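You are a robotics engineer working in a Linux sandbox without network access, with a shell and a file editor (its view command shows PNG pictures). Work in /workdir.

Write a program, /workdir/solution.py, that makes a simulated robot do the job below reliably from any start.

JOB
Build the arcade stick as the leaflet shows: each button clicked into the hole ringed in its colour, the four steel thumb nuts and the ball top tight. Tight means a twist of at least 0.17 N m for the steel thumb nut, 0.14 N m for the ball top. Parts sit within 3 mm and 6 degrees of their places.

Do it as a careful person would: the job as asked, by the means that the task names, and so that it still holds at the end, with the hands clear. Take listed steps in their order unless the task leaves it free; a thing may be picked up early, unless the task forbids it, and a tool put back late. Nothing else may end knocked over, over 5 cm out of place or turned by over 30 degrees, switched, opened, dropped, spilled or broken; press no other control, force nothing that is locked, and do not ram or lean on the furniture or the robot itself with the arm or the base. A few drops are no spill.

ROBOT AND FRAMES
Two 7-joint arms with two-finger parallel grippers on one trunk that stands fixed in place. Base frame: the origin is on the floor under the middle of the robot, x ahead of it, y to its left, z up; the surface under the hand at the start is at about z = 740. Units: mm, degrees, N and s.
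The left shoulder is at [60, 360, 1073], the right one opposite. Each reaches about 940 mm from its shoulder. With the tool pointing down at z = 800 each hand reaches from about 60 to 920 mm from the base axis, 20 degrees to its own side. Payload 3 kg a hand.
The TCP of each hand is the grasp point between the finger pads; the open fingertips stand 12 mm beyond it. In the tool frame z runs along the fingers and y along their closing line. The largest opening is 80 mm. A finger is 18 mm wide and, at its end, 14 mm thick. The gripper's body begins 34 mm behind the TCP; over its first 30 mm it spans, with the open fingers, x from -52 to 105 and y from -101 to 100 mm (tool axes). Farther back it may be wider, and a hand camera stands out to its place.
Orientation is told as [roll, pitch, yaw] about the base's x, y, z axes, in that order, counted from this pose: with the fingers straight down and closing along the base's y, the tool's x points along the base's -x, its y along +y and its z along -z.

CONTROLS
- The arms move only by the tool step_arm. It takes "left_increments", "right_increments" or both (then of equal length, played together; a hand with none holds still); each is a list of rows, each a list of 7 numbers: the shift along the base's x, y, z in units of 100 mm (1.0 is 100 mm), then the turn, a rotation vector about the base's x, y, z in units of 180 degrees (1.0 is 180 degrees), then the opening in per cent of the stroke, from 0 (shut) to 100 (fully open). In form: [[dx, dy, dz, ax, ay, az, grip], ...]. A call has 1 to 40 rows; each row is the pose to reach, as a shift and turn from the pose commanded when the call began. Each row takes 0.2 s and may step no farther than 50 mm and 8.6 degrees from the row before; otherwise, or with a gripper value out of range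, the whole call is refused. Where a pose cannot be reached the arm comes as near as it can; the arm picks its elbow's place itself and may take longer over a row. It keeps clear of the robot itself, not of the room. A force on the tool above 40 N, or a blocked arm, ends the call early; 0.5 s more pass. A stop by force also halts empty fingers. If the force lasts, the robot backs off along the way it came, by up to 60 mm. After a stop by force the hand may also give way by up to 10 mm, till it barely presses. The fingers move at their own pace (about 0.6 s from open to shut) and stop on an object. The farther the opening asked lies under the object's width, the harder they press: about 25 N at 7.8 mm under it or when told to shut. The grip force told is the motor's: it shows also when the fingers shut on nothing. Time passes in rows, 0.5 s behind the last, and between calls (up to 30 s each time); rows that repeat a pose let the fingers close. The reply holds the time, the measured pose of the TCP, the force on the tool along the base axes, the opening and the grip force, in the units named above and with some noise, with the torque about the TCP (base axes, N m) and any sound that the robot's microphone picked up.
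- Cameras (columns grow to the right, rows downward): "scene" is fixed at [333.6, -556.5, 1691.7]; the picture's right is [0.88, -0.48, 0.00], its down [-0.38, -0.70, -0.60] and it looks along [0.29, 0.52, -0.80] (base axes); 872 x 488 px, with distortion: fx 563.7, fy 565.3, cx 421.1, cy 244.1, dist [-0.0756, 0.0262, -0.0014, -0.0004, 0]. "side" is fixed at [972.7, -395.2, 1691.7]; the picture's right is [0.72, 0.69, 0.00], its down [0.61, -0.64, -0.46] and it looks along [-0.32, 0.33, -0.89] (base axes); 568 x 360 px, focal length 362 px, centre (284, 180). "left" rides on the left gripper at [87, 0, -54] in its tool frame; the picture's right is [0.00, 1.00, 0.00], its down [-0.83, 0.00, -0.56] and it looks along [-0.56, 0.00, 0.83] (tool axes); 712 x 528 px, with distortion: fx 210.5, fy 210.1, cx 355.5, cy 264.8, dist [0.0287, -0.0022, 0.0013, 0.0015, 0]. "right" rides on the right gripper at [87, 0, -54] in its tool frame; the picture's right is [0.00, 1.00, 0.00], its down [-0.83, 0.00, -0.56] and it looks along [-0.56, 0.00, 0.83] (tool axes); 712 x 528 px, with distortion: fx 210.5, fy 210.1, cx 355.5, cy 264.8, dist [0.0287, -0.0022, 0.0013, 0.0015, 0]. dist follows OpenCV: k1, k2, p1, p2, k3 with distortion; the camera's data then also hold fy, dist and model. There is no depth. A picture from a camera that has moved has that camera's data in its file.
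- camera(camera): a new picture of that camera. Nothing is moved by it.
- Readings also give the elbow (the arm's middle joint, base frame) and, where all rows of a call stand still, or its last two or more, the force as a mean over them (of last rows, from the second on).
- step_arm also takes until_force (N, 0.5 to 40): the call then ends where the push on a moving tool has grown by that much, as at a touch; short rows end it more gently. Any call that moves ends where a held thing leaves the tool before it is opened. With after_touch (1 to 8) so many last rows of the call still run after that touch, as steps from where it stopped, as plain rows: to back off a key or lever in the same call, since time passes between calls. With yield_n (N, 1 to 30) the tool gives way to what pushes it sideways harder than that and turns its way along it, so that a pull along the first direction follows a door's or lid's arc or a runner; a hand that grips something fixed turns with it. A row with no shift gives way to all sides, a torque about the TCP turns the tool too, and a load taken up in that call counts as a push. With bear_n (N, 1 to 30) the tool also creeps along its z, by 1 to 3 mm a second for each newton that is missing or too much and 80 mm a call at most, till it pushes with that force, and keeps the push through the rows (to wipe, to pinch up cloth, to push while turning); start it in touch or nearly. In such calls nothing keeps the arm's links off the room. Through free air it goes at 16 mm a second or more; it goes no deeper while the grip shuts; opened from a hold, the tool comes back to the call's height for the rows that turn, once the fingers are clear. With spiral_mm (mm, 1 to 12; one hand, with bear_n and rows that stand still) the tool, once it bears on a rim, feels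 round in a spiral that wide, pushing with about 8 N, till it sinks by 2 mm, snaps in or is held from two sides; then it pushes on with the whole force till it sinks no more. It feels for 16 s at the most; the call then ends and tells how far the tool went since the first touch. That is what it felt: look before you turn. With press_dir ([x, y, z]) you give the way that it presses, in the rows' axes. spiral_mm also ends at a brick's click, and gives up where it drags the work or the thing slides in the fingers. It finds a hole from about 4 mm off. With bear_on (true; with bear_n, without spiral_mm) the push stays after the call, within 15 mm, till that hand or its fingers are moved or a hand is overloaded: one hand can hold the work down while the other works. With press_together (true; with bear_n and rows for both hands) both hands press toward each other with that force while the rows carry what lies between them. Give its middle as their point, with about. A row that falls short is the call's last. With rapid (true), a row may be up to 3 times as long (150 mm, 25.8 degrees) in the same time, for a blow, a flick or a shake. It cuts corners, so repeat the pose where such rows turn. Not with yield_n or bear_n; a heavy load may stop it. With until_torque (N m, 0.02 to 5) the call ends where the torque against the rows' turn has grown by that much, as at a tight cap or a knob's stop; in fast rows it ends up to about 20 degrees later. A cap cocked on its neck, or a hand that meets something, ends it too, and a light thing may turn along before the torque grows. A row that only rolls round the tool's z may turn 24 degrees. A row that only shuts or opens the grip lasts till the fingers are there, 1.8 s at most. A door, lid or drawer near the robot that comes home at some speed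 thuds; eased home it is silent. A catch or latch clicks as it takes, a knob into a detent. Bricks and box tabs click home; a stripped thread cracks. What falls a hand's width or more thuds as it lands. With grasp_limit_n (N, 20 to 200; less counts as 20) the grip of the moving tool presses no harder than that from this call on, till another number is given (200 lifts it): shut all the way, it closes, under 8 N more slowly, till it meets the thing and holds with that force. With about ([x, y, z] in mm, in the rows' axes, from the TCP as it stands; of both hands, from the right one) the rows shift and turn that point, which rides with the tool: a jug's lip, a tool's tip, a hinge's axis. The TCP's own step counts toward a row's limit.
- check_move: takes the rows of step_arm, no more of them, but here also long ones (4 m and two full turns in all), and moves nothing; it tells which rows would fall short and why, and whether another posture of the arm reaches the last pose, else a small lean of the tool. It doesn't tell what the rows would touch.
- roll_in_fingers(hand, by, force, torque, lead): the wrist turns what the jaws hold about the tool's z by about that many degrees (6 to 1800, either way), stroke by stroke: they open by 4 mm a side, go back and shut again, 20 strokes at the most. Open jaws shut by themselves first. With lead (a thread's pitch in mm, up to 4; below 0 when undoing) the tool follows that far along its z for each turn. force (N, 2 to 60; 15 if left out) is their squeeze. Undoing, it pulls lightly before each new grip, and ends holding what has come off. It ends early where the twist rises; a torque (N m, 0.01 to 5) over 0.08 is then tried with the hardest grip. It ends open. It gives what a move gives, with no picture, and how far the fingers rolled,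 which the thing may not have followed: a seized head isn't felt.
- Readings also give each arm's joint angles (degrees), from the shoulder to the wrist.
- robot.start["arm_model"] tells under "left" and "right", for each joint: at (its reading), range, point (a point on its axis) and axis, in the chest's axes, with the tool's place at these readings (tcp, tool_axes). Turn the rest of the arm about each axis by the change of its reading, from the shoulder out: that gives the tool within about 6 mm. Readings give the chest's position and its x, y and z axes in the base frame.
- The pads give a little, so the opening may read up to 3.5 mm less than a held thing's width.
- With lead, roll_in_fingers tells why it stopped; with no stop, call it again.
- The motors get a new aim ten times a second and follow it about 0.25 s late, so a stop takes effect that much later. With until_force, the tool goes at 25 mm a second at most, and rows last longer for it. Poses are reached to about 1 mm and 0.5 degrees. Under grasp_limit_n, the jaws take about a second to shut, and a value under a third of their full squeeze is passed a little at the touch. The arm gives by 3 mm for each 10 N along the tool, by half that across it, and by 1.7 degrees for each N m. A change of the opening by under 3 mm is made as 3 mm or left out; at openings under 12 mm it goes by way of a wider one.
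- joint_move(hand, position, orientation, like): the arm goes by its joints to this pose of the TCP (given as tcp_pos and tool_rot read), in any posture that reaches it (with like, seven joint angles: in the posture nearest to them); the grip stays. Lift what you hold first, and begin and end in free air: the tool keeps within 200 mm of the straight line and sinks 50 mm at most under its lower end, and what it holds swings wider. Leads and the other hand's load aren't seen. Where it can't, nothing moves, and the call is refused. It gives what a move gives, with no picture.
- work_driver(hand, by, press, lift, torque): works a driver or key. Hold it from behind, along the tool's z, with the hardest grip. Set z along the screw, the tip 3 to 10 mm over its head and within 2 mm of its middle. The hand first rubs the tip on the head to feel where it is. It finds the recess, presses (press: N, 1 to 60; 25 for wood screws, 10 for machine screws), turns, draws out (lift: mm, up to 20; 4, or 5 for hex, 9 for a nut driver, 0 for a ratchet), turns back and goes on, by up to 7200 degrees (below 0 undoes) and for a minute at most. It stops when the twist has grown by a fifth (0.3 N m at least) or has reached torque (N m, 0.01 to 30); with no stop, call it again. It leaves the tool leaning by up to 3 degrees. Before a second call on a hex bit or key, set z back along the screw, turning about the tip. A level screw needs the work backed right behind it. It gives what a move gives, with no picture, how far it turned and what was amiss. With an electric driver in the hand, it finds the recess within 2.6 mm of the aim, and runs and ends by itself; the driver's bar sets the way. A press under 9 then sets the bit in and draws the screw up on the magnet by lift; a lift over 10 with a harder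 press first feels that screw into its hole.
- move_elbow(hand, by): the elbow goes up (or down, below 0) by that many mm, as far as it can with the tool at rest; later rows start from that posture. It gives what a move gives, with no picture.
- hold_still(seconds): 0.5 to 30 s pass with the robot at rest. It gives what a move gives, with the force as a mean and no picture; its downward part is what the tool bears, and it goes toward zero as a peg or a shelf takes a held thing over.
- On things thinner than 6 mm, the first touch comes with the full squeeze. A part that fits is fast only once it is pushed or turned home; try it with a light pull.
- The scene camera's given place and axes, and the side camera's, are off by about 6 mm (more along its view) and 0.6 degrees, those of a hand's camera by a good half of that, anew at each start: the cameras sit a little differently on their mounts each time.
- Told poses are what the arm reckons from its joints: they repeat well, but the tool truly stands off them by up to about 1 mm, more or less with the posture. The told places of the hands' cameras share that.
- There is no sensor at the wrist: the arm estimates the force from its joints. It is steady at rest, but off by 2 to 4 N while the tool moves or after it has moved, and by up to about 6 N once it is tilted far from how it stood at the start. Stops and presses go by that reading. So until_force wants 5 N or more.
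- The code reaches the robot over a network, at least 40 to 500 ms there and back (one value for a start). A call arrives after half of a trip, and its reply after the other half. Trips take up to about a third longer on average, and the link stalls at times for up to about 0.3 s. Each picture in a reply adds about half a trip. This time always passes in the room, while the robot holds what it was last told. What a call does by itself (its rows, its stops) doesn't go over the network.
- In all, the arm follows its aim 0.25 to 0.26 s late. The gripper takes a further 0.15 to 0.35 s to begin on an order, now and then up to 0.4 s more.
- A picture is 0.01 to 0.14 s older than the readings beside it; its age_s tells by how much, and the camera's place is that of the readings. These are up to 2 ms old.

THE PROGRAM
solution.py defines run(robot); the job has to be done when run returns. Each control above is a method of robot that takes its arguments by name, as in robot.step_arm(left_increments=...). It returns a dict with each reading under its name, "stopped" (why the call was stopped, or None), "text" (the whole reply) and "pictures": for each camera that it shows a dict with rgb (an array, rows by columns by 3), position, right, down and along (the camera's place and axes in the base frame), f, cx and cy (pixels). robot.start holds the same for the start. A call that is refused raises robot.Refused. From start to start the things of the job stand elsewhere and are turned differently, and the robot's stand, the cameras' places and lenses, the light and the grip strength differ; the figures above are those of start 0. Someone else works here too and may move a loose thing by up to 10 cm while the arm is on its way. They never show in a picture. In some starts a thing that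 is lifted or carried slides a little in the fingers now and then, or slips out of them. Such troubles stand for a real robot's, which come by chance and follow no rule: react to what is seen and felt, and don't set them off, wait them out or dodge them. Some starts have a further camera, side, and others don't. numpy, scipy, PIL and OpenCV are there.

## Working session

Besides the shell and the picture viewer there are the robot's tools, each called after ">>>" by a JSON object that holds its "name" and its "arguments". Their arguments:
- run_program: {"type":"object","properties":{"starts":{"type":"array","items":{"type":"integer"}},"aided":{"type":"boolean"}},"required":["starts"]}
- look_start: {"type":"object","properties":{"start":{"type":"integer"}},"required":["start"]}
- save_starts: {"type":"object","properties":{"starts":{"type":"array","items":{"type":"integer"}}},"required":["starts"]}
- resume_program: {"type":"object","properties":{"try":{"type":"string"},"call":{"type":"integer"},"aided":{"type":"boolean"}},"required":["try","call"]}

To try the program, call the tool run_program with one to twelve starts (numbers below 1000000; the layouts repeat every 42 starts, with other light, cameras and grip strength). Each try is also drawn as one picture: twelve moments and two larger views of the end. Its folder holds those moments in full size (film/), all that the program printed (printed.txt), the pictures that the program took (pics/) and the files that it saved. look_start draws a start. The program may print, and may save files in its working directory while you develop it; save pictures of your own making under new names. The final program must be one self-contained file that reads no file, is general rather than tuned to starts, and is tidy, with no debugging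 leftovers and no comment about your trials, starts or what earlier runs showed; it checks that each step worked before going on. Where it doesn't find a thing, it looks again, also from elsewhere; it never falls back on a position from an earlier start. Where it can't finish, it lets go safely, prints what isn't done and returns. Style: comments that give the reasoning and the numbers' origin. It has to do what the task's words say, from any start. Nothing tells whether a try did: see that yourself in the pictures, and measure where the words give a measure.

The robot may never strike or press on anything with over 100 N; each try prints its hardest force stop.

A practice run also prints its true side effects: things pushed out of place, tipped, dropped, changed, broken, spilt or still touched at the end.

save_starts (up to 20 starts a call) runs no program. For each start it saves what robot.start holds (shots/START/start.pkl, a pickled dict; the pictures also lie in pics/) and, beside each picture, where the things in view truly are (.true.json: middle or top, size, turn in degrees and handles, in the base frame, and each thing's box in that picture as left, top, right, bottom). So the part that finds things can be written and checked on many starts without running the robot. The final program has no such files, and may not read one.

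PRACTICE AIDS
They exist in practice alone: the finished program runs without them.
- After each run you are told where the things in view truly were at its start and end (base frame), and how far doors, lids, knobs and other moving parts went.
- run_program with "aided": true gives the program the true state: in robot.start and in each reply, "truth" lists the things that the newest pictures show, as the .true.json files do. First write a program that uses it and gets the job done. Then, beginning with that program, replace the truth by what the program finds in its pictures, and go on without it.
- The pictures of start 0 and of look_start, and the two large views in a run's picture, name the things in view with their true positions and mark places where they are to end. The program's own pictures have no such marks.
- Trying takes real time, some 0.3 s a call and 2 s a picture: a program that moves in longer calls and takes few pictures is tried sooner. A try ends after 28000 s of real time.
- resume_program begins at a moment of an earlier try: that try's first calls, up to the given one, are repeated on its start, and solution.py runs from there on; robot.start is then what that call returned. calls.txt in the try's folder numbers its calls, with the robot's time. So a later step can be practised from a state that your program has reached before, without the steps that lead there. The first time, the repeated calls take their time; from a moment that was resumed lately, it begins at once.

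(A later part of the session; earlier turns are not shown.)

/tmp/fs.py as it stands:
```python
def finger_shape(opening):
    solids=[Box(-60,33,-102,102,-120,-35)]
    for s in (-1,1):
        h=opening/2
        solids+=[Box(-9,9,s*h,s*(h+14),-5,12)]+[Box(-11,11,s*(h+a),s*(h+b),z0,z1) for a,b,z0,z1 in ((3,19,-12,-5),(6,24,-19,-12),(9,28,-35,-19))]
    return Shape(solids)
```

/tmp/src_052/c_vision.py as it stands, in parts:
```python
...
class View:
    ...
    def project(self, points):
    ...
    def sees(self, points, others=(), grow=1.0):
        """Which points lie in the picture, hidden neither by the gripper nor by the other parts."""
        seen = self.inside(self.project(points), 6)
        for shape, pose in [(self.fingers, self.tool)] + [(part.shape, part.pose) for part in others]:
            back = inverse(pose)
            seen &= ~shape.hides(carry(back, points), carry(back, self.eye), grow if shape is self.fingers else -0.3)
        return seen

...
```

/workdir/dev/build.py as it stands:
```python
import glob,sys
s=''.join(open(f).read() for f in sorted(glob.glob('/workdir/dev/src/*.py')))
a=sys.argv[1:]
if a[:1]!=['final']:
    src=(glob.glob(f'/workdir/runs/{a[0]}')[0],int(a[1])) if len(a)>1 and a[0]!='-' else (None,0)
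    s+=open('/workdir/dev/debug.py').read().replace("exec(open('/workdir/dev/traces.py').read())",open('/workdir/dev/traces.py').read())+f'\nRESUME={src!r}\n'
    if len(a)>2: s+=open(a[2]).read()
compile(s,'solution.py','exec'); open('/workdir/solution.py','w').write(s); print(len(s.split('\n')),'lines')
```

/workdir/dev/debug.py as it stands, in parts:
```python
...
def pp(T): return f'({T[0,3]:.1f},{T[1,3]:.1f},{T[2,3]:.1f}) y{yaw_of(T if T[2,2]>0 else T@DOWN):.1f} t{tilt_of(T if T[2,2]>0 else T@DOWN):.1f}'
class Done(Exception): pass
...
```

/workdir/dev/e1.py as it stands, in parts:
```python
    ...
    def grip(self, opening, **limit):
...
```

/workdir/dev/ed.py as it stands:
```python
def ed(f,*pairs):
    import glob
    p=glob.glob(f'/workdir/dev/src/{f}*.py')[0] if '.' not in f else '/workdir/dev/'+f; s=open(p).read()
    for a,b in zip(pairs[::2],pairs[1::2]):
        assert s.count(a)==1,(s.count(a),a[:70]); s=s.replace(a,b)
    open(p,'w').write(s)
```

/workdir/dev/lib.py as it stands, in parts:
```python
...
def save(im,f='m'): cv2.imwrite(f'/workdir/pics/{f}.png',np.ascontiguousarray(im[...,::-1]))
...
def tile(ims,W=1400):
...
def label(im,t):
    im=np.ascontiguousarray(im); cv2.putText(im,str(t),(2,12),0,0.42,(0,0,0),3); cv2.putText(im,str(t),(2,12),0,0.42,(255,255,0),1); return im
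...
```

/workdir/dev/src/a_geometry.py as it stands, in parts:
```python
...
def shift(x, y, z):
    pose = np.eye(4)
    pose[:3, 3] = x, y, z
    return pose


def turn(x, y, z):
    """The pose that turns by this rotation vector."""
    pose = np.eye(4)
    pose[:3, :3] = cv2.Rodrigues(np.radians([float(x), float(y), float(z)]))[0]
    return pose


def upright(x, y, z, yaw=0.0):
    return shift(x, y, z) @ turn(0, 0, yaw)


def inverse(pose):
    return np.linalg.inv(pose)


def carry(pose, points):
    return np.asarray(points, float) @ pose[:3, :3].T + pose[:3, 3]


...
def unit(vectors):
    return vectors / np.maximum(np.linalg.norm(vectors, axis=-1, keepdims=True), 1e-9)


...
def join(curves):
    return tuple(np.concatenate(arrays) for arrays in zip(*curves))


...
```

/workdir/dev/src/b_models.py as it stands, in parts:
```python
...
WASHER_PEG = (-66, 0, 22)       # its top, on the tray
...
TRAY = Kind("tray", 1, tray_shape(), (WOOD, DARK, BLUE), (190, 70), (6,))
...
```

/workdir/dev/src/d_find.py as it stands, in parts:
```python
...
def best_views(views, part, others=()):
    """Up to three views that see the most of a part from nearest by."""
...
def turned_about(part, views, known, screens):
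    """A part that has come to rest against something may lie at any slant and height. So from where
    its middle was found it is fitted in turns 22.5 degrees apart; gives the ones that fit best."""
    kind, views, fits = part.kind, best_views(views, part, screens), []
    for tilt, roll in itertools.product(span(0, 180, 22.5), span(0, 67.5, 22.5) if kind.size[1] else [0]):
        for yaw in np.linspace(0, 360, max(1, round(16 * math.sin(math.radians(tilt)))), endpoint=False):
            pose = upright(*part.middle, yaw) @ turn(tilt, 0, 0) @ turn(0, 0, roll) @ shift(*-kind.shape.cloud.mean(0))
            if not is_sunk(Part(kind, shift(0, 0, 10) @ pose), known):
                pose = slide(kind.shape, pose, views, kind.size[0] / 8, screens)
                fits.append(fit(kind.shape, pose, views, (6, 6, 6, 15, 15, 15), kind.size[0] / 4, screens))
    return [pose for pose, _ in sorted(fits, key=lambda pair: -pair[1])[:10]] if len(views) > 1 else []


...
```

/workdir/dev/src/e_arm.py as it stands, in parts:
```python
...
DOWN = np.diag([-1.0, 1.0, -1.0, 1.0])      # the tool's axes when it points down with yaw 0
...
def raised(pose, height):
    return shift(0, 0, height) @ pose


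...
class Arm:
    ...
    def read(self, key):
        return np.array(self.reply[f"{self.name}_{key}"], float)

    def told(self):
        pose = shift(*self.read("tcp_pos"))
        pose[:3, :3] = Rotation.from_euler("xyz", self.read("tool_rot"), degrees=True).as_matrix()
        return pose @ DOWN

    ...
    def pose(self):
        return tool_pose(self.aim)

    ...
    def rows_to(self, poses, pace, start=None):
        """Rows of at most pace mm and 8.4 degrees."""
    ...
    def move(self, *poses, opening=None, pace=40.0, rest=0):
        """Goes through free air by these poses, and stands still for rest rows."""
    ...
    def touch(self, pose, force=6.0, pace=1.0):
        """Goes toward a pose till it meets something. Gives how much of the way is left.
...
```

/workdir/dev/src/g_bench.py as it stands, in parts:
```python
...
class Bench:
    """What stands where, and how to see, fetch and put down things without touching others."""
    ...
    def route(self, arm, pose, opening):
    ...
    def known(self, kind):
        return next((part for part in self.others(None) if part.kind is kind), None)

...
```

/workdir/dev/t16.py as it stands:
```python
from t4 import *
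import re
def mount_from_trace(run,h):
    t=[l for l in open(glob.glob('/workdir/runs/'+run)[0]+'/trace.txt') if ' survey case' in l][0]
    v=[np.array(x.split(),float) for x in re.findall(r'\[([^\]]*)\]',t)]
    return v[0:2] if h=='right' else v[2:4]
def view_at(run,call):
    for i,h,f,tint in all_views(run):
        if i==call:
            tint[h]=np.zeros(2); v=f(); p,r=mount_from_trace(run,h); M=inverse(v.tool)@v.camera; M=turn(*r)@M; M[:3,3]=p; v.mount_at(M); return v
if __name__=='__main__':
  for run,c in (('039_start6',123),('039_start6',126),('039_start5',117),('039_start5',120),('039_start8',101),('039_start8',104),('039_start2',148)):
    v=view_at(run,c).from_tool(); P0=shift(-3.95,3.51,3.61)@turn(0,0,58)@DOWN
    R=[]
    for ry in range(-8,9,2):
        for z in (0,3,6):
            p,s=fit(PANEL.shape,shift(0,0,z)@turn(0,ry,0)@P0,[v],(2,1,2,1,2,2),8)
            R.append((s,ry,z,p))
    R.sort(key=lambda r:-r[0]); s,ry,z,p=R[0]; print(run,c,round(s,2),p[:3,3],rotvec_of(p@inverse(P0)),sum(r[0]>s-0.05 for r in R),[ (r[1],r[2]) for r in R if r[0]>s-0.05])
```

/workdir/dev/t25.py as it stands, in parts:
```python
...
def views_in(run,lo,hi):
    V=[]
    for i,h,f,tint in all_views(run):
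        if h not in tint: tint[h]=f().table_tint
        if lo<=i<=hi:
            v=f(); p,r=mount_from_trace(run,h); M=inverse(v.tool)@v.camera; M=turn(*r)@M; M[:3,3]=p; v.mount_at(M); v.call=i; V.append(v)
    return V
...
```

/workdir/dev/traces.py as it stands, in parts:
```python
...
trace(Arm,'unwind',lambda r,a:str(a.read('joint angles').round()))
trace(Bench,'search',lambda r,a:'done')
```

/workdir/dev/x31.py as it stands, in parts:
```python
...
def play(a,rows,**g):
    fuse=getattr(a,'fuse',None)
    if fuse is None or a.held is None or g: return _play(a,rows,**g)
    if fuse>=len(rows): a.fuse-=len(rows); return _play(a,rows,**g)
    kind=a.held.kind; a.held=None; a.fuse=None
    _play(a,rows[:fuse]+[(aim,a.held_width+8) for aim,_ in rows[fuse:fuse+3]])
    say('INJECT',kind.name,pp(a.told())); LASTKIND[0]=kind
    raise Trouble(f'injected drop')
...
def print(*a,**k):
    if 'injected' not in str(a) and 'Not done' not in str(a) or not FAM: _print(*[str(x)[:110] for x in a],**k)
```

```bash
cd /workdir/dev; grep -n "" /workdir/runs/059_start4002/trace.txt | sed -n '/INJECT ball/,$p' | grep -v "take_stock\|touch\|lift_elbow" | cut -c1-190 | head -70
```

```text
117:282 592s INJECT ball top (477.1,192.4,804.5) y33.8 t0.5
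118:282 592s mount TROUBLE injected drop
120:292 612s recover done
121:292 612s BELIEF ball top [443. 130. 757.]/t0/0.77 TRUE 
122:293 612s best_grasp ball top mounting=False left cost 19.9 w32.5 at (445.0,129.4,759.9) y-9.0 t0.9 to (366.0,-121.5,760.3) y-102.9 t11.2
123:296 648s follow (443.3,145.6,756.5) y-0.0 t90.0 0.88 True
124:298 652s follow (443.3,145.6,756.7) y-0.0 t90.0 0.89 True
126:303 662s pick ok
128:309 679s put_down ok
129:321 705s follow (381.6,-118.2,754.0) y-90.0 t79.2 0.87 True
130:321 705s hole 0.56 144 [-0.56  0.19 -0.81] [ 365.9  -117.05  757.  ]
131:322 705s best_grasp ball top mounting=False left cost 22.9 w32.9 at (362.4,-118.1,760.3) y-163.0 t45.1 to (367.8,-121.1,761.1) y173.5 t31.5
133:326 722s follow (374.8,-119.7,770.0) y71.3 t36.0 0.94 True
134:328 726s follow (374.8,-119.7,770.1) y71.3 t36.0 0.94 True
136:333 736s pick ok
138:339 752s put_down ok
139:351 782s follow (373.7,-122.2,751.4) y-89.6 t72.1 0.96 False
140:351 782s hole 0.48 104 [-0.82  0.52 -0.24] [ 360.17 -115.23  756.31]
141:354 800s best_grasp ball top mounting=False right cost 18.6 w32.9 at (358.4,-113.8,758.7) y141.1 t41.1 to (366.4,-121.4,759.5) y117.4 t30.4
142:356 806s follow (373.5,-122.9,760.3) y57.3 t76.0 0.78 True
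143:358 810s follow (373.4,-122.8,760.5) y57.3 t76.0 0.82 True
145:363 819s pick ok
147:369 835s put_down ok
149:382 865s follow (368.9,-128.3,744.4) y-149.7 t32.7 0.08 False
150:382 865s hole 0.24 132 [-0.68  0.29 -0.67] [ 364.25 -121.04  757.87]
151:383 865s best_grasp ball top mounting=True right cost 1.2 w31.9 at (357.8,-104.6,760.3) y90.0 t0.0 to (591.3,176.3,837.9) y105.0 t0.0
153:387 875s follow (359.8,-104.9,740.6) y-0.0 t0.0 0.85 True
154:389 878s follow (359.8,-104.9,741.1) y-0.0 t0.0 0.90 True
156:394 888s fit_held [ 1.25  0.13 20.03] [-0.09  0.34 90.19] 0.58 w33.1 f21.9
157:394 888s pick ok
158:397 896s check_held [ 1.25  0.13 19.09] [-0.09  0.34 90.19] 0.69 w33.1
159:397 896s locate (595.2,100.9,740.7) y-90.1 t0.0
160:397 896s locate_shaft [-75.67  -4.44   6.  ]
161:399 899s check_held [ 1.25  0.13 19.1 ] [-0.09  0.34 90.19] 0.62 w33.1
162:399 899s locate_shaft [-75.82  -4.04   6.  ]
163:403 907s start_thread [0.51 0.74 8.73] F[-0.4 -0.6  9.4] []
164:406 918s screw TROUBLE the ball top has come off its thread
165:406 918s mount TROUBLE the ball top has come off its thread
167:416 942s recover done
168:416 942s BELIEF ball top [477. 337. 757.]/t0/0.87 TRUE 
169:416 942s best_grasp ball top mounting=False none
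170:416 942s best_grasp ball top mounting=False none
171:416 942s best_grasp ball top mounting=False none
172:416 942s best_grasp ball top mounting=False none
173:416 942s best_grasp ball top mounting=False none
174:416 942s best_grasp ball top mounting=False none
175:416 942s best_grasp ball top mounting=False none
176:416 942s best_grasp ball top mounting=False none
178:426 993s recover done
179:426 993s BELIEF ball top [477. 337. 756.]/t90/0.87 TRUE 
180:426 993s best_grasp ball top mounting=False none
181:426 993s best_grasp ball top mounting=False none
182:426 993s best_grasp ball top mounting=False none
183:426 993s best_grasp ball top mounting=False none
184:426 993s best_grasp ball top mounting=False none
185:426 993s best_grasp ball top mounting=False none
186:426 993s best_grasp ball top mounting=False none
187:426 993s best_grasp ball top mounting=False none
189:436 1043s recover done
190:436 1043s BELIEF ball top [477. 337. 756.]/t90/0.87 TRUE 
191:436 1043s best_grasp ball top mounting=False none
192:436 1043s best_grasp ball top mounting=False none
193:436 1043s best_grasp ball top mounting=False none
194:436 1043s best_grasp ball top mounting=False none
195:436 1043s best_grasp ball top mounting=False none
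196:436 1043s best_grasp ball top mounting=False none
197:436 1043s best_grasp ball top mounting=False none
198:436 1043s best_grasp ball top mounting=False none
200:446 1094s recover done
201:446 1094s BELIEF ball top [477. 337. 756.]/t90/0.87 TRUE 
```

```bash
cd /workdir/dev; cat t38.py; sed -n 1,40p t25.py; grep -n "^def " lib.py
```

```text
from t25 import *
def crops(run,lo,hi,c,r=32,k=3,n=6):
    V=views_in(run,lo,hi); c=np.array([c],float); ims=[]
    V=sorted([v for v in V if v.sees(c)[0]],key=lambda v:np.linalg.norm(v.eye-c[0]))[:n]
    for v in V:
        x,y=v.project(c)[0].astype(int)
        im=cv2.copyMakeBorder(v.rgb,r,r,r,r,cv2.BORDER_CONSTANT)[y:y+2*r,x:x+2*r]
        cm=cv2.copyMakeBorder(PAL[v.colours],r,r,r,r,cv2.BORDER_CONSTANT)[y:y+2*r,x:x+2*r]
        ims.append(label(cv2.resize(np.vstack([im,cm]),None,fx=k,fy=k,interpolation=cv2.INTER_CUBIC),f'{v.call} {np.linalg.norm(v.eye-c[0]):.0f}'))
    return ims
if __name__=='__main__':
    save(tile(crops('058_start1001',696,730,(495,-4,755),n=7)+crops('058_start1003',859,891,(497,-184,756),n=7)+crops('058_start1010',698,729,(606,-121,756),n=7)))
from t16 import *
def views_in(run,lo,hi):
    V=[]
    for i,h,f,tint in all_views(run):
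        if h not in tint: tint[h]=f().table_tint
        if lo<=i<=hi:
            v=f(); p,r=mount_from_trace(run,h); M=inverse(v.tool)@v.camera; M=turn(*r)@M; M[:3,3]=p; v.mount_at(M); v.call=i; V.append(v)
    return V
def shots(V,parts,known,k=3):
    return [label(draw(v,visible_outline(p.shape,p.pose,v,known)[0],k=k,pad=12,r=0.6),f'{v.call} {p.score:.2f}') for p in parts for v in best_views(V,p,known)]
if __name__=='__main__':
  ims=[]
  for run,lo,hi,kind,c in (('049_start43',58,86,BOARD,(595,100.4)),('049_start46',83,110,BOARD,(595,100)),('049_start51',58,86,BOARD,(595,100.3)),('049_start45',627,634,BUTTONS[BLUE],(590,47))):
    V=views_in(run,lo,hi); known=[Part(CASE,upright(*c,740,-90))]
    if kind is not BOARD: known.append(Part(PANEL,upright(*c,786,-90)))
    t0=time.time(); P=find_parts(V,[kind],known,True); print(run,len(V),f'{time.time()-t0:.1f}s',[(p.middle,pp(p.pose),round(p.score,2)) for p in P])
    ims+=shots(V,P,known)
  save(tile(ims))
6:def told_tool(r,h):
8:def loadviews(d,by='tool'):
17:def save(im,f='m'): cv2.imwrite(f'/workdir/pics/{f}.png',np.ascontiguousarray(im[...,::-1]))
18:def draw(v,P,k=3,pad=15,col=(0,255,255),g=0.7,box=None,r=0.8):
24:def tile(ims,W=1400):
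36:def label(im,t):
38:def truth(s):
43:def pp(T): return f'({T[0,3]:.1f},{T[1,3]:.1f},{T[2,3]:.1f}) yaw {yaw_of(T):.1f} tilt {tilt_of(T):.1f}'
```

```bash
cd /workdir/dev; cat > t41.py <<'E'
from t25 import *
def crop(v,c,r=40,k=3):
    x,y=v.project(np.array([c],float))[0].astype(int)
    im=cv2.copyMakeBorder(v.rgb,r,r,r,r,cv2.BORDER_CONSTANT)[y:y+2*r,x:x+2*r]
    return label(cv2.resize(im,None,fx=k,fy=k,interpolation=cv2.INTER_CUBIC),f'{v.call}')
if __name__=='__main__':
    ims=[]
    for lo,hi,c in ((310,321,(366,-117,757)),(340,351,(360,-115,757)),(370,382,(362,-112,757))):
        ims+=[crop(v,c,45,3) for v in views_in('059_start4002',lo,hi)]
    save(tile(ims,1100))
E
python3 t41.py
```

```text
(no output)
```

View /workdir/pics/m.png

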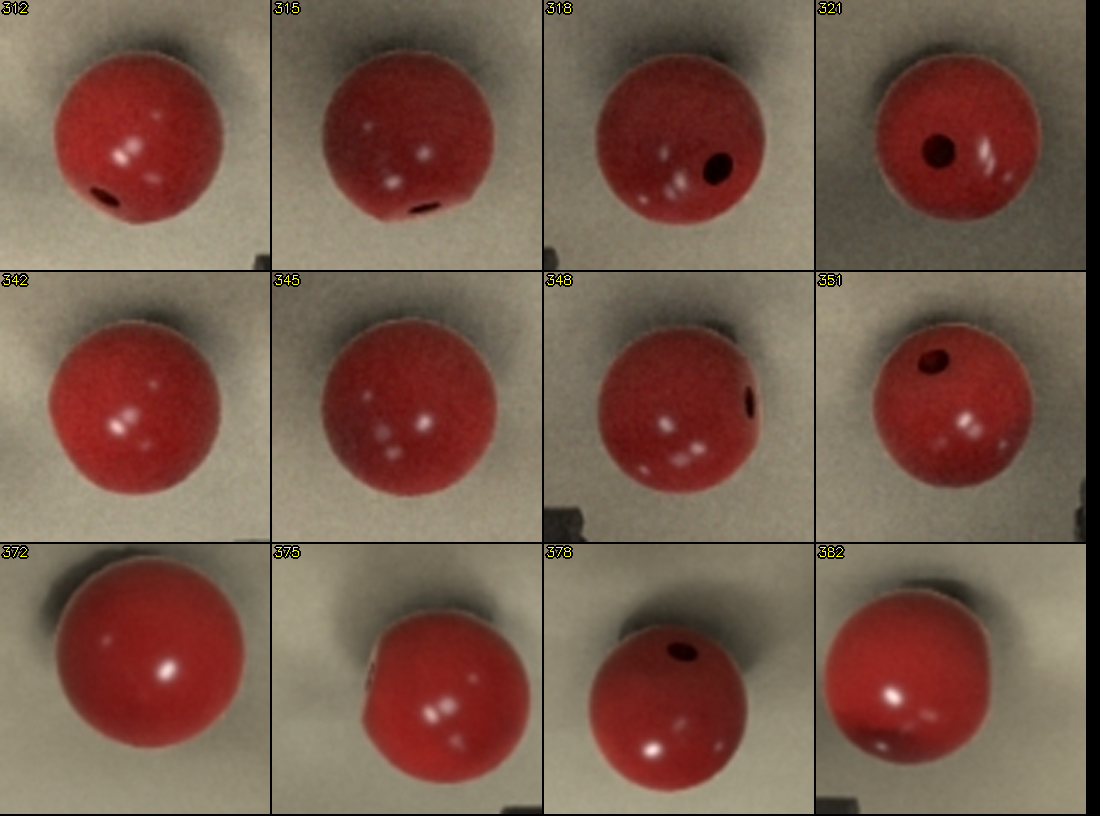

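```bash
cd /workdir/dev; cat > t42.py <<'E'
from t41 import *
ims=[]
for run,c in (('059_start5011',(741,-95,758)),('059_start5005',(736,-238,758))):
    V=views_in(run,0,56); c=np.array([c],float)
    V=sorted([v for v in V if v.sees(c)[0]],key=lambda v:np.linalg.norm(v.eye-c[0]))[:6]
    for v in V:
        d=np.linalg.norm(v.eye-c[0]); r=int(48*210/d); im=crop(v,c[0],r,1); ims.append(label(cv2.resize((255*(im/255.)**0.7).astype(np.uint8),(340,340),interpolation=cv2.INTER_CUBIC),''))
save(tile(ims,1400))
E
python3 t42.py
```

```text
(no output)
```

View /workdir/pics/m.png

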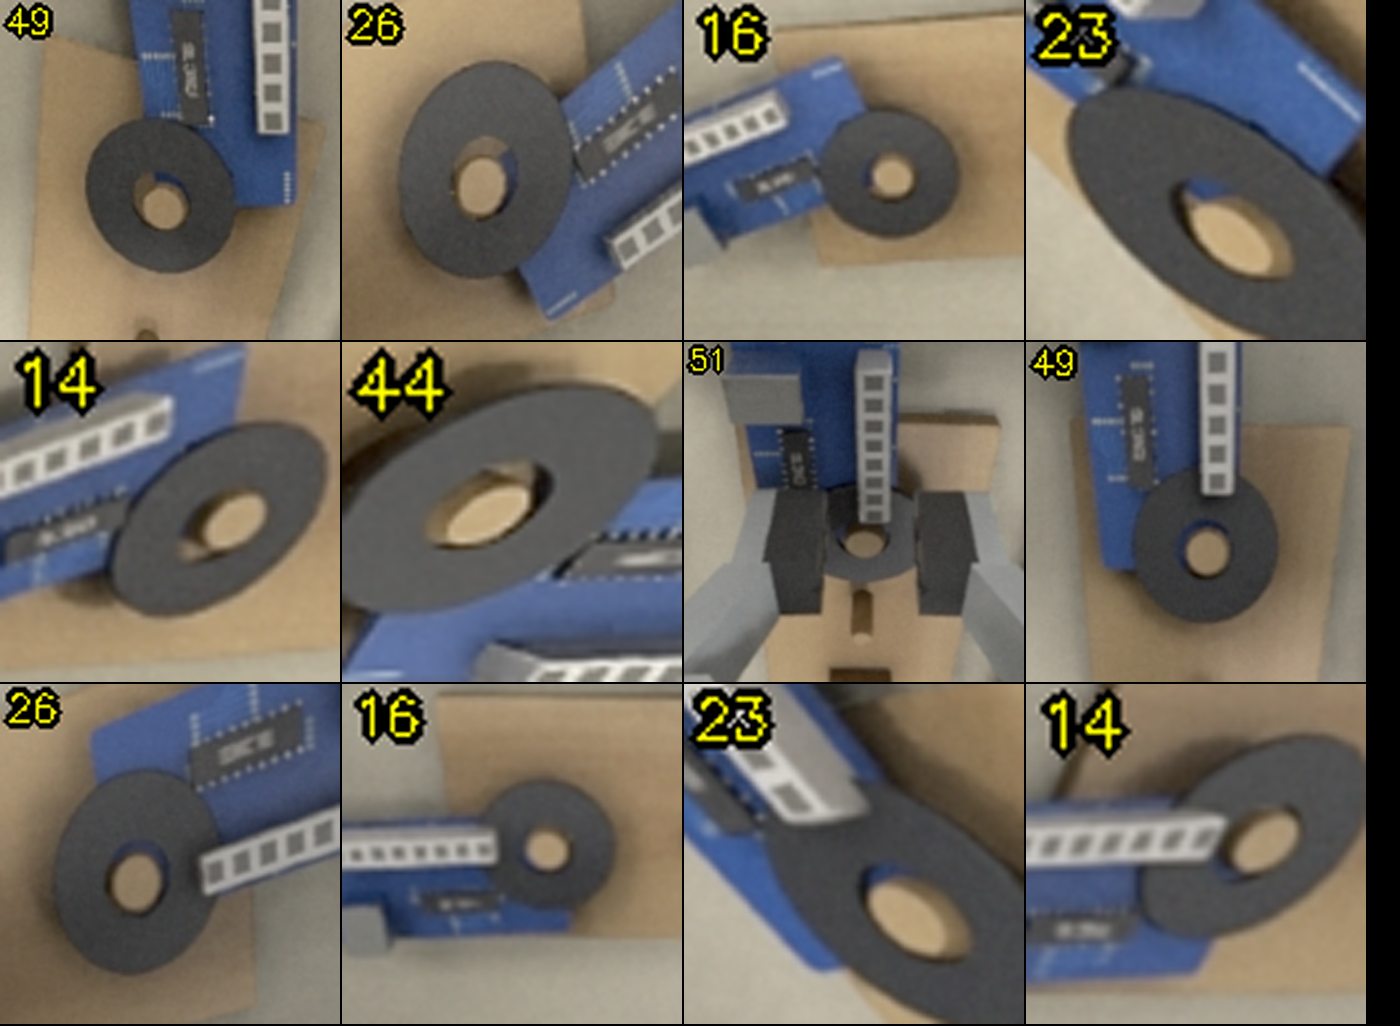

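```bash
cd /workdir/dev; cat > e4.py <<'E'
from ed import ed
ed('d','''    kind, views, fits = part.kind, best_views(views, part, screens), []
    for tilt''','''    kind, views, fits = part.kind, best_views(views, part, screens), []
    if len(views) < 2:
        return []
    for tilt''',
'''[:10]] if len(views) > 1 else []''','''[:10]]''')
ed('traces.py',"lambda r,a:'done')","lambda r,a,*x:'done')")
E
PYTHONPATH=. python3 e4.py
cat > x40.py <<'E'

def TR(r):
    t=r.get('truth') or []; t=t['things'] if isinstance(t,dict) else t
    return ' '.join(f"{x['name'][:6]}{[round(c) for c in x['centre']]}t{x['tilt']}" for x in t if 'centre' in x and any(w in x['name'] for w in ('board','washer','tray','rest')))
def rep(arm,tag):
    r=arm.robot.camera(camera=arm.name); print(tag,pp(arm.told()),arm.read('contact_force'),arm.read('grip_width'),TR(r))
def exp(s,arm,*a):
    rep(arm,'start')
    for k in range(4):
        arm.move(raised(arm.pose,10),pace=3,rest=3); rep(arm,f'up{k}')
    raise Done('exp')
Bench.fit_held=exp
E
python3 build.py 059_start5011 55 x40.py; sed -n 50,60p /workdir/runs/059_start5011/calls.txt | cut -c1-120
```

```text
2167 lines
50 123.5 s step_arm
51 123.9 s camera
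52 125.4 s step_arm
53 128.2 s step_arm
54 130.2 s step_arm
55 130.6 s camera
56 133.5 s step_arm
57 135.1 s step_arm
58 139.0 s step_arm
59 141.0 s step_arm
60 144.4 s step_arm
```

>>> {"name": "resume_program", "arguments": {"try": "059_start5011", "call": 55, "aided": true}}

```text
start 5011: the program ran to its end; ended at 160 s after 9 calls; force stops 0; side effects: as encoder is still touched; picture: runs/060_start5011/film.png
truly, at the start (base frame, mm): lever unit middle [762.0, 237.0, 780.0], turned -71.0 degrees; encoder board middle [739.0, -128.0, 764.0], turned -70.0 degrees; shaft sleeve middle [706.0, 104.0, 757.0], turned -16.0 degrees; dust washer middle [741.0, -87.0, 758.0], turned -88.0 degrees; control panel middle [541.0, 315.0, 768.0], turned -9.0 degrees; steel thumb nut middle [754.0, -264.0, 746.0], turned -120.0 degrees; steel thumb nut middle [551.0, -256.0, 746.0], turned -104.0 degrees; steel thumb nut middle [552.0, -204.0, 746.0], turned 139.0 degrees; steel thumb nut middle [610.0, -200.0, 746.0], turned -90.0 degrees; red arcade button middle [467.0, 119.0, 755.0], turned -37.0 degrees; yellow arcade button middle [579.0, -150.0, 755.0], turned -32.0 degrees; blue arcade button middle [439.0, -16.0, 755.0], turned 47.0 degrees; white arcade button middle [699.0, -205.0, 755.0], turned 87.0 degrees; blue arcade button middle [368.0, -237.0, 755.0], turned -124.0 degrees; white arcade button middle [461.0, -242.0, 755.0], turned -66.0 degrees; red arcade button middle [451.0, -94.0, 755.0], turned -43.0 degrees
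truly, at the end (base frame, mm): lever unit middle [762.0, 237.0, 780.0], turned -71.0 degrees; encoder board middle [738.0, -129.0, 804.0], turned -70.0 degrees; shaft sleeve middle [706.0, 104.0, 757.0], turned -16.0 degrees; dust washer middle [740.0, -87.0, 798.0], turned -87.0 degrees; control panel middle [541.0, 315.0, 768.0], turned -9.0 degrees; steel thumb nut middle [754.0, -264.0, 746.0], turned -120.0 degrees; steel thumb nut middle [551.0, -256.0, 746.0], turned -104.0 degrees; steel thumb nut middle [552.0, -204.0, 746.0], turned 139.0 degrees; steel thumb nut middle [610.0, -200.0, 746.0], turned -90.0 degrees; red arcade button middle [467.0, 119.0, 755.0], turned -37.0 degrees; yellow arcade button middle [579.0, -150.0, 755.0], turned -32.0 degrees; blue arcade button middle [439.0, -16.0, 755.0], turned 47.0 degrees; white arcade button middle [699.0, -205.0, 755.0], turned 87.0 degrees; blue arcade button middle [368.0, -237.0, 755.0], turned -124.0 degrees; white arcade button middle [461.0, -242.0, 755.0], turned -66.0 degrees; red arcade button middle [451.0, -94.0, 755.0], turned -43.0 degrees
start (726.1,-128.6,773.3) y110.3 t4.0 [ 1.4 -0.3 -0.5] 6.1 encode[739, -128, 764]t4 dust w[741, -86, 758]t4
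up0 (725.7,-129.0,783.7) y110.3 t4.2 [ 1.3 -0.2 -1.5] 6.1 encode[738, -129, 774]t4 dust w[740, -87, 768]t4
up1 (725.7,-128.3,793.6) y110.3 t4.2 [ 2.   0.9 -0.8] 6.1 encode[739, -128, 784]t4 dust w[740, -86, 778]t4
up2 (725.9,-128.6,803.8) y110.3 t4.2 [ 2.3  1.6 -2.2] 6.1 encode[739, -129, 795]t4 dust w[740, -86, 789]t4
up3 (725.5,-128.9,813.9) y110.3 t4.2 [ 1.9  1.2 -2.1] 6.1 encode[738, -129, 804]t4 dust w[740, -87, 798]t4
calls 65 real 29 cpu 19
```

```bash
cd /workdir/dev; ls /workdir/runs/060_start5011/pics /workdir/runs/060_start5011/film | head -30; python3 - <<'E'
from lib import *
import glob
fs=sorted(glob.glob('/workdir/runs/060_start5011/pics/*_right.png'))
ims=[cv2.imread(f)[120:420,206:506,::-1] for f in fs[-4:]]
save(tile([cv2.resize(i,(450,450)) for i in ims[::3]],1400))
E
```

```text
/workdir/runs/060_start5011/film:
00_0s.png
01_13s.png
02_18s.png
03_28s.png
04_40s.png
05_52s.png
06_60s.png
07_73s.png
08_110s.png
09_128s.png
10_149s.png
11_160s.png

/workdir/runs/060_start5011/pics:
072_right.json
072_right.png
073_right.json
073_right.png
076_right.json
076_right.png
078_right.json
078_right.png
080_right.json
080_right.png
083_right.json
083_right.png
```

View /workdir/pics/m.png

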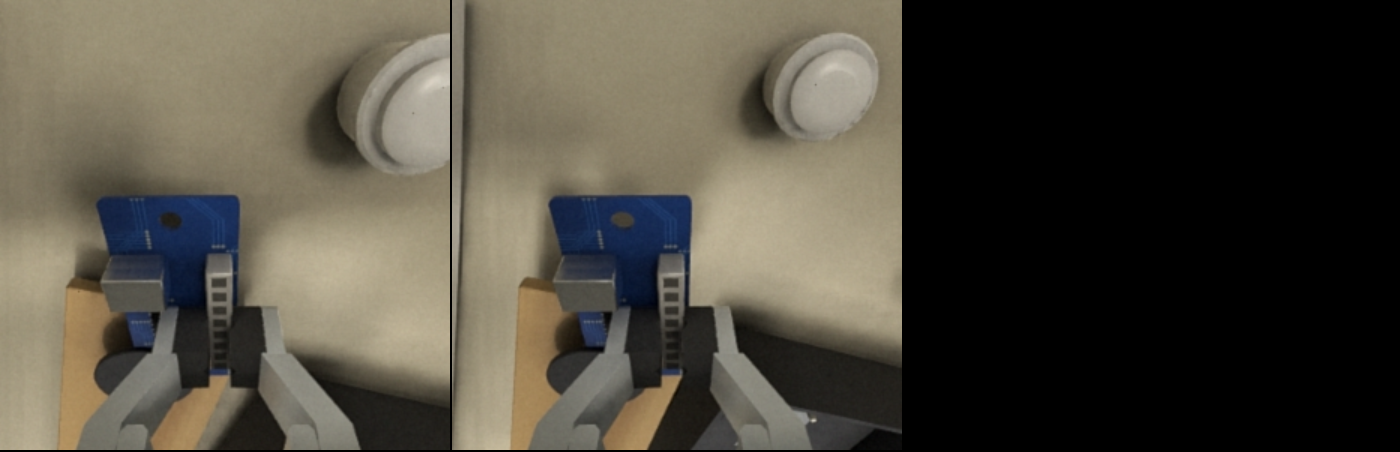

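```bash
cd /workdir/dev; cat > x40.py <<'E'

def TR(r):
    t=r.get('truth') or []; t=t['things'] if isinstance(t,dict) else t
    return ' '.join(f"{x['name'][:6]}{[round(c) for c in x['centre']]}t{x['tilt']}" for x in t if 'centre' in x and any(w in x['name'] for w in ('board','washer','tray','rest')))
def rep(arm,tag):
    r=arm.robot.camera(camera=arm.name); print(tag,pp(arm.told()),arm.read('contact_force'),arm.read('grip_width'),TR(r))
def exp(s,arm,*a):
    rep(arm,'start'); tray=s.known(TRAY); other=next(x for x in s.arms if x is not arm); print(pp(tray.pose))
    tool=tray.pose@upright(66.5,0,19.5,180)@turn(0,-8,0)@DOWN
    s.route(other,raised(tray.pose@shift(60,0,0)@inverse(tray.pose)@tool,100),36)
    other.move(raised(tool,30),pace=20); other.touch(tool,pace=2); print(other.grip(0)); rep(other,'held')
    board=arm.told()@arm.held.pose; way=unit(board[:2,3]-carry(tray.pose,WASHER_PEG)[:2])
    for k in range(5):
        why=arm.play([(aim,0) for aim in arm.rows_to([shift(*6*way,0)@arm.pose],1)]+[]*2); arm.move(arm.pose,rest=2); rep(arm,f'out{k} {why}')
    for k in range(2):
        arm.move(raised(arm.pose,10),pace=3,rest=3); rep(arm,f'up{k}')
    raise Done('exp')
Bench.fit_held=exp
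E
python3 build.py 059_start5011 55 x40.py
```

```text
2173 lines
```

>>> {"name": "resume_program", "arguments": {"try": "059_start5011", "call": 55, "aided": true}}

```text
start 5011: the program ran to its end; ended at 550 s after 240 calls; force stops 0; side effects: as encoder is still touched; picture: runs/061_start5011/film.png
truly, at the start (base frame, mm): lever unit middle [762.0, 237.0, 780.0], turned -71.0 degrees; encoder board middle [739.0, -128.0, 764.0], turned -70.0 degrees; shaft sleeve middle [706.0, 104.0, 757.0], turned -16.0 degrees; dust washer middle [741.0, -87.0, 758.0], turned -88.0 degrees; control panel middle [541.0, 315.0, 768.0], turned -9.0 degrees; steel thumb nut middle [754.0, -264.0, 746.0], turned -120.0 degrees; steel thumb nut middle [551.0, -256.0, 746.0], turned -104.0 degrees; steel thumb nut middle [552.0, -204.0, 746.0], turned 139.0 degrees; steel thumb nut middle [610.0, -200.0, 746.0], turned -90.0 degrees; red arcade button middle [467.0, 119.0, 755.0], turned -37.0 degrees; yellow arcade button middle [579.0, -150.0, 755.0], turned -32.0 degrees; blue arcade button middle [439.0, -16.0, 755.0], turned 47.0 degrees; white arcade button middle [699.0, -205.0, 755.0], turned 87.0 degrees; blue arcade button middle [368.0, -237.0, 755.0], turned -124.0 degrees; white arcade button middle [461.0, -242.0, 755.0], turned -66.0 degrees; red arcade button middle [451.0, -94.0, 755.0], turned -43.0 degrees
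truly, at the end (base frame, mm): lever unit middle [762.0, 237.0, 780.0], turned -71.0 degrees; encoder board middle [336.0, 95.0, 766.0], turned 0.0 degrees; shaft sleeve middle [706.0, 104.0, 757.0], turned -16.0 degrees; dust washer middle [785.0, -83.0, 744.0], turned -83.0 degrees; control panel middle [541.0, 315.0, 768.0], turned -9.0 degrees; steel thumb nut middle [754.0, -264.0, 746.0], turned -120.0 degrees; steel thumb nut middle [551.0, -256.0, 746.0], turned -104.0 degrees; steel thumb nut middle [610.0, -200.0, 746.0], turned -90.0 degrees; red arcade button middle [467.0, 119.0, 755.0], turned -37.0 degrees; blue arcade button middle [439.0, -16.0, 755.0], turned 47.0 degrees; white arcade button middle [699.0, -205.0, 755.0], turned 87.0 degrees; white arcade button middle [461.0, -242.0, 755.0], turned -66.0 degrees; red arcade button middle [451.0, -94.0, 755.0], turned -43.0 degrees; yellow arcade button middle [462.0, -346.0, 755.0], turned 165.0 degrees; black arcade button middle [761.0, -330.0, 755.0], turned 82.0 degrees; black arcade button middle [689.0, -306.0, 755.0], turned 61.0 degrees
start (726.1,-128.6,773.3) y110.3 t4.0 [ 1.4 -0.3 -0.5] 6.1 encode[739, -128, 764]t4 dust w[741, -86, 758]t4
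(736.3,-20.4,739.6) y93.9 t0.0
23.3
held (731.6,45.4,759.7) y-86.1 t8.0 [0.1 0.5 0.3] 23.3 encode[739, -128, 765]t4 dust w[766, -69, 748]t0
out0 None (725.5,-131.2,774.5) y110.5 t3.7 [ 1.6  6.9 -1. ] 6.1 encode[738, -131, 766]t4 dust w[765, -72, 748]t0
out1 None (724.6,-134.3,774.2) y110.8 t3.5 [ 1.3 11.8 -0.6] 6.1 encode[737, -134, 765]t4 dust w[764, -75, 748]t0
out2 None (723.1,-137.7,774.3) y111.0 t3.4 [ 1.1 16.4 -0.4] 6.1 encode[736, -137, 766]t5 dust w[763, -77, 748]t0
out3 None (724.2,-147.9,774.9) y110.6 t3.7 [ 2.  10.  -1.8] 6.6 encode[735, -143, 765]t5 dust w[764, -77, 748]t0
out4 None (724.3,-153.4,775.1) y110.6 t3.7 [ 1.7 12.1 -2. ] 6.1 encode[735, -148, 765]t5 dust w[768, -79, 747]t0
board: the board has slipped out of the fingers
board: the fingers met something on their way down to the board
board: the fingers met something on their way down to the board
start (377.7,78.6,756.2) y-0.7 t0.1 [ 1.6 -1.4 -0.1] 43.2 encode[363, 79, 747]t0 dust w[785, -83, 745]t10
(736.3,-20.4,739.6) y93.9 t0.0
board: the right arm was stopped on its way: out of reach
start (364.1,67.2,755.5) y89.9 t0.3 [1.1 0.3 0.1] 43.2 encode[364, 82, 746]t0 dust w[785, -83, 745]t10
(736.3,-20.4,739.6) y93.9 t0.0
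0.0
held (731.1,46.0,759.4) y-85.9 t8.1 [1.5 0.8 1.4] 0.0 encode[364, 82, 746]t0 dust w[785, -83, 744]t10
out0 None (358.8,70.1,755.4) y89.9 t0.3 [2.5 0.8 0.2] 43.2 encode[358, 85, 746]t0 dust w[785, -83, 744]t10
out1 None (352.8,72.2,755.4) y89.9 t0.3 [ 2.3  0.8 -0.2] 43.2 encode[353, 87, 746]t0 dust w[785, -83, 744]t10
out2 None (347.3,75.0,755.4) y89.9 t0.3 [1.8 0.6 0.8] 43.2 encode[347, 90, 746]t0 dust w[785, -83, 744]t10
out3 None (341.7,77.7,755.3) y89.9 t0.3 [2.1 1.4 0.2] 43.2 encode[342, 93, 746]t0 dust w[785, -83, 744]t10
out4 None (336.4,80.2,755.3) y89.9 t0.3 [ 2.1  0.7 -0.5] 43.2 encode[336, 95, 746]t0 dust w[785, -83, 744]t10
up0 (336.2,79.7,765.1) y89.9 t0.3 [ 2.1  1.2 -1. ] 43.2 encode[336, 95, 756]t0 dust w[785, -83, 744]t10
up1 (336.6,79.5,775.4) y89.9 t0.3 [ 1.4  1.8 -0.9] 43.2 encode[336, 95, 766]t0 dust w[785, -83, 744]t10
calls 296 real 206 cpu 58
```

```bash
cd /workdir/dev; ls /workdir/runs/061_start5011/pics | grep png | head -14 | tr '\n' ' '; python3 - <<'E'
from lib import *
import glob
fs=sorted(glob.glob('/workdir/runs/061_start5011/pics/*.png'))
ims=[label(cv2.resize(cv2.imread(f)[180:440,226:486,::-1],(450,450),interpolation=cv2.INTER_CUBIC),f[-13:]) for f in fs[2:11]]
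save(tile(ims,1400))
E
```

```text
073_right.png 074_right.png 081_left.png 084_right.png 088_right.png 091_right.png 095_right.png 098_right.png 104_right.png 108_right.png 111_right.png 141_right.png 144_right.png 153_right.png 
```

View /workdir/pics/m.png

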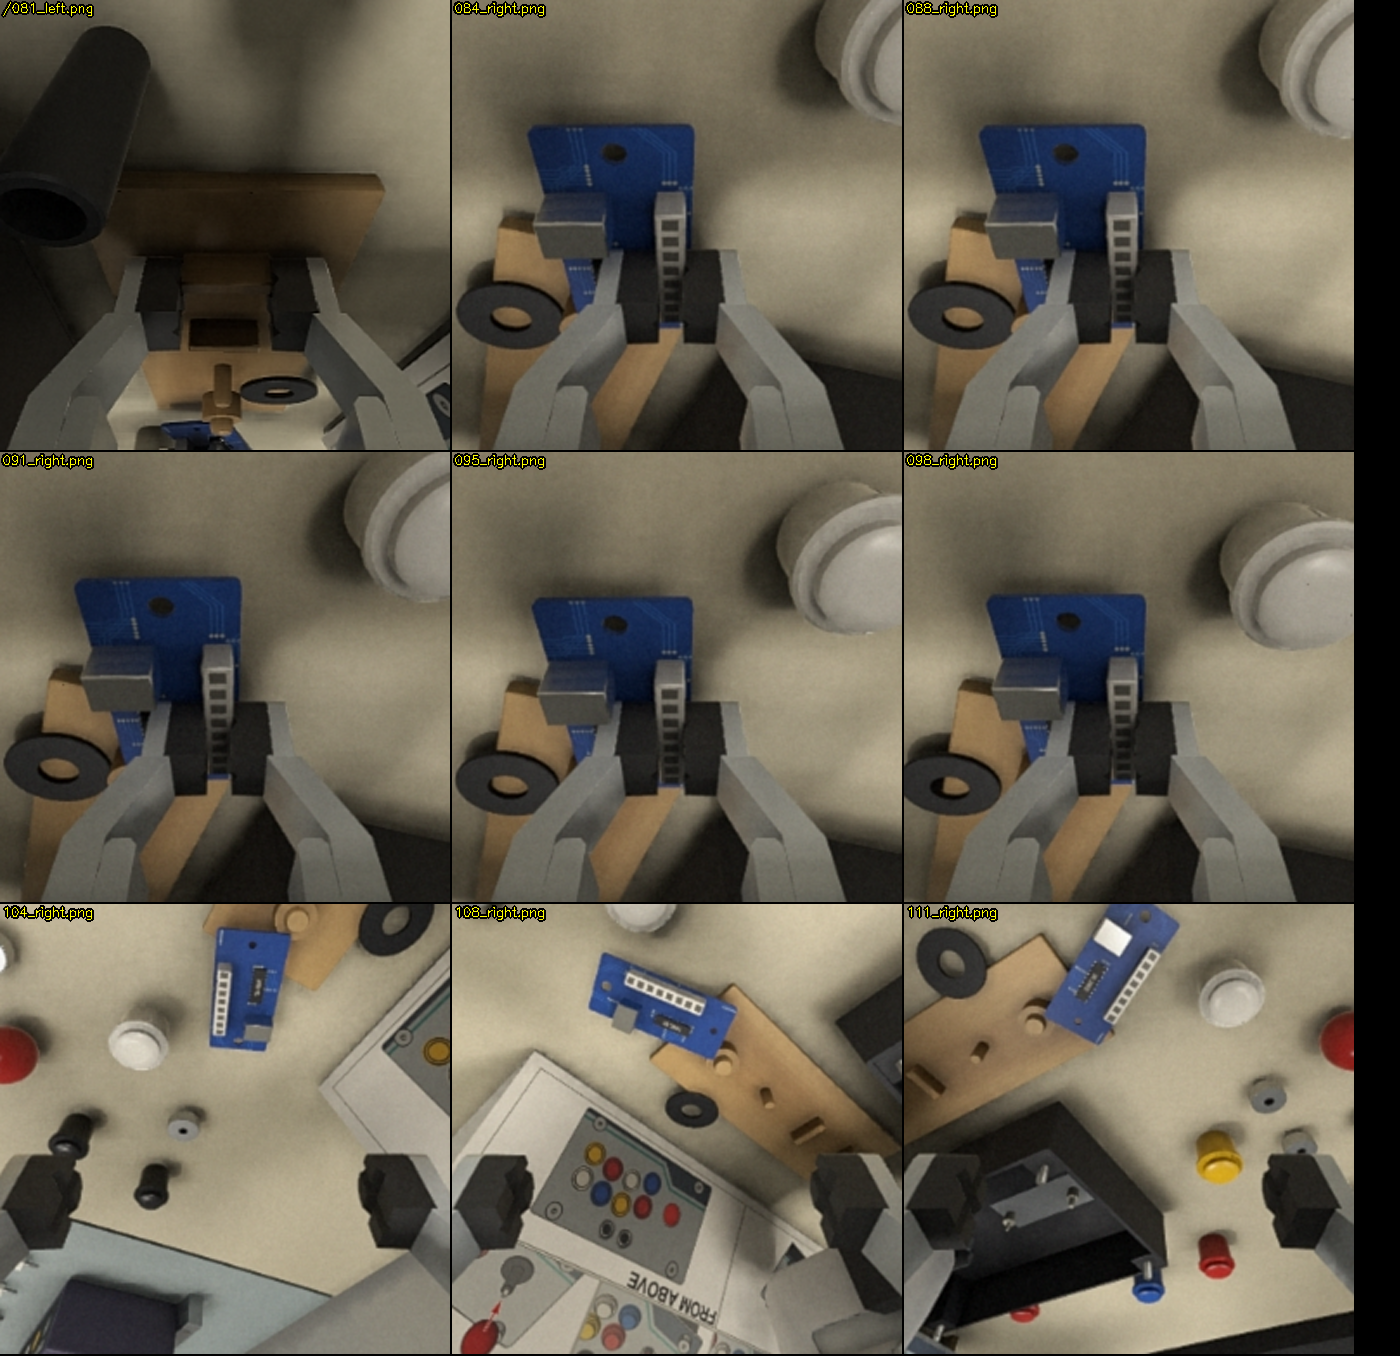

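```bash
cd /workdir/dev; cat > x40.py <<'E'

def TR(r):
    t=r.get('truth') or []; t=t['things'] if isinstance(t,dict) else t
    return ' '.join(f"{x['name'][:3]}{[round(c) for c in x['centre']]}t{x['tilt']}" for x in t if 'centre' in x and any(w in x['name'] for w in ('board','washer','tray','rest')))
def rep(arm,tag):
    r=arm.robot.camera(camera=arm.name); print(tag,pp(arm.told()),arm.read('contact_force'),arm.read('grip_width'),TR(r))
def exp(s,arm,*a):
  try:
    tray=s.known(TRAY); other=next(x for x in s.arms if x is not arm)
    tool=tray.pose@upright(66.5,0,19.5,180)@turn(0,-8,0)@DOWN
    s.route(other,raised(tray.pose@shift(60,0,0)@inverse(tray.pose)@tool,100),36)
    other.move(raised(tool,30),pace=20); other.touch(tool,pace=2); print(other.grip(0)); rep(other,'held')
    board=arm.told()@arm.held.pose; way=unit(board[:2,3]-carry(tray.pose,WASHER_PEG)[:2])
    for k in range(5):
        arm.move(raised(arm.pose,4),pace=1,rest=3); rep(arm,f'up{k}')
  except Trouble as e: print(e); rep(arm,'end')
  raise Done('exp')
Bench.fit_held=exp
E
python3 build.py 059_start5011 55 x40.py
```

```text
2173 lines
```

>>> {"name": "resume_program", "arguments": {"try": "059_start5011", "call": 55, "aided": true}}

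```text
start 5011: the program ran to its end; ended at 179 s after 15 calls; force stops 0; side effects: as rest is still touched; as encoder is still touched; picture: runs/062_start5011/film.png
truly, at the start (base frame, mm): lever unit middle [762.0, 237.0, 780.0], turned -71.0 degrees; encoder board middle [739.0, -128.0, 764.0], turned -70.0 degrees; shaft sleeve middle [706.0, 104.0, 757.0], turned -16.0 degrees; dust washer middle [741.0, -87.0, 758.0], turned -88.0 degrees; control panel middle [541.0, 315.0, 768.0], turned -9.0 degrees; steel thumb nut middle [754.0, -264.0, 746.0], turned -120.0 degrees; steel thumb nut middle [551.0, -256.0, 746.0], turned -104.0 degrees; steel thumb nut middle [552.0, -204.0, 746.0], turned 139.0 degrees; steel thumb nut middle [610.0, -200.0, 746.0], turned -90.0 degrees; red arcade button middle [467.0, 119.0, 755.0], turned -37.0 degrees; yellow arcade button middle [579.0, -150.0, 755.0], turned -32.0 degrees; blue arcade button middle [439.0, -16.0, 755.0], turned 47.0 degrees; white arcade button middle [699.0, -205.0, 755.0], turned 87.0 degrees; blue arcade button middle [368.0, -237.0, 755.0], turned -124.0 degrees; white arcade button middle [461.0, -242.0, 755.0], turned -66.0 degrees; red arcade button middle [451.0, -94.0, 755.0], turned -43.0 degrees
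truly, at the end (base frame, mm): lever unit middle [762.0, 237.0, 780.0], turned -71.0 degrees; encoder board middle [738.0, -128.0, 784.0], turned -69.0 degrees; shaft sleeve middle [706.0, 104.0, 757.0], turned -16.0 degrees; dust washer middle [740.0, -84.0, 774.0], turned -88.0 degrees; control panel middle [541.0, 315.0, 768.0], turned -9.0 degrees; steel thumb nut middle [754.0, -264.0, 746.0], turned -120.0 degrees; steel thumb nut middle [551.0, -256.0, 746.0], turned -104.0 degrees; steel thumb nut middle [552.0, -204.0, 746.0], turned 139.0 degrees; steel thumb nut middle [610.0, -200.0, 746.0], turned -90.0 degrees; red arcade button middle [467.0, 119.0, 755.0], turned -37.0 degrees; yellow arcade button middle [579.0, -150.0, 755.0], turned -32.0 degrees; blue arcade button middle [439.0, -16.0, 755.0], turned 47.0 degrees; white arcade button middle [699.0, -205.0, 755.0], turned 87.0 degrees; blue arcade button middle [368.0, -237.0, 755.0], turned -124.0 degrees; white arcade button middle [461.0, -242.0, 755.0], turned -66.0 degrees; red arcade button middle [451.0, -94.0, 755.0], turned -43.0 degrees
23.3
held (731.9,45.9,759.7) y-86.1 t8.1 [-0.7 -0.4  0. ] 23.3 enc[739, -128, 765]t4 dus[741, -83, 759]t4
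up0 (726.0,-128.0,776.8) y110.3 t4.0 [ 1.4  1.3 -1.6] 6.1 enc[739, -128, 768]t5 dus[740, -83, 761]t5
up1 (725.7,-128.2,781.4) y110.2 t4.4 [ 1.6  1.3 -3.2] 6.1 enc[738, -128, 772]t5 dus[740, -83, 765]t6
up2 (725.7,-128.0,784.7) y110.3 t4.6 [ 1.3  1.8 -3.9] 6.1 enc[739, -128, 776]t6 dus[740, -83, 768]t7
up3 (725.7,-127.7,788.2) y110.3 t4.6 [ 1.   2.4 -3.8] 6.1 enc[739, -128, 779]t7 dus[740, -83, 770]t8
up4 (725.5,-127.9,793.1) y110.4 t4.6 [ 1.4  3.4 -3.8] 6.1 enc[738, -128, 784]t9 dus[740, -84, 774]t9
calls 71 real 47 cpu 22
```

```bash
cd /workdir/dev; cat > x40.py <<'E'

def TR(r):
    t=r.get('truth') or []; t=t['things'] if isinstance(t,dict) else t
    return ' '.join(f"{x['name'][:3]}{[round(c) for c in x['centre']]}t{x['tilt']}" for x in t if 'centre' in x and any(w in x['name'] for w in ('board','washer','tray','rest')))
def rep(arm,tag):
    r=arm.robot.camera(camera=arm.name); print(tag,pp(arm.told()),arm.read('contact_force'),arm.read('grip_width'),TR(r))
def exp(s,arm,*a):
  try:
    tray=s.known(TRAY); other=next(x for x in s.arms if x is not arm)
    tool=tray.pose@upright(47,0,18,180)@turn(0,-12,0)@DOWN
    s.route(other,raised(tray.pose@shift(60,0,0)@inverse(tray.pose)@tool,100),0)
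    other.move(raised(tool,15),pace=20); print(other.touch(raised(tool,-8),force=12)); rep(other,'held')
    board=arm.told()@arm.held.pose; way=-tray.pose[:2,0]
    for k in range(5):
        arm.move(shift(*9*way,0)@arm.pose,pace=1.5,rest=2); rep(arm,f'out{k}')
    arm.move(raised(arm.pose,25),pace=4,rest=3); rep(arm,f'up{k}')
  except Trouble as e: print(e); rep(arm,'end')
  raise Done('exp')
Bench.fit_held=exp
E
python3 build.py 059_start5011 55 x40.py
```

```text
2174 lines
```

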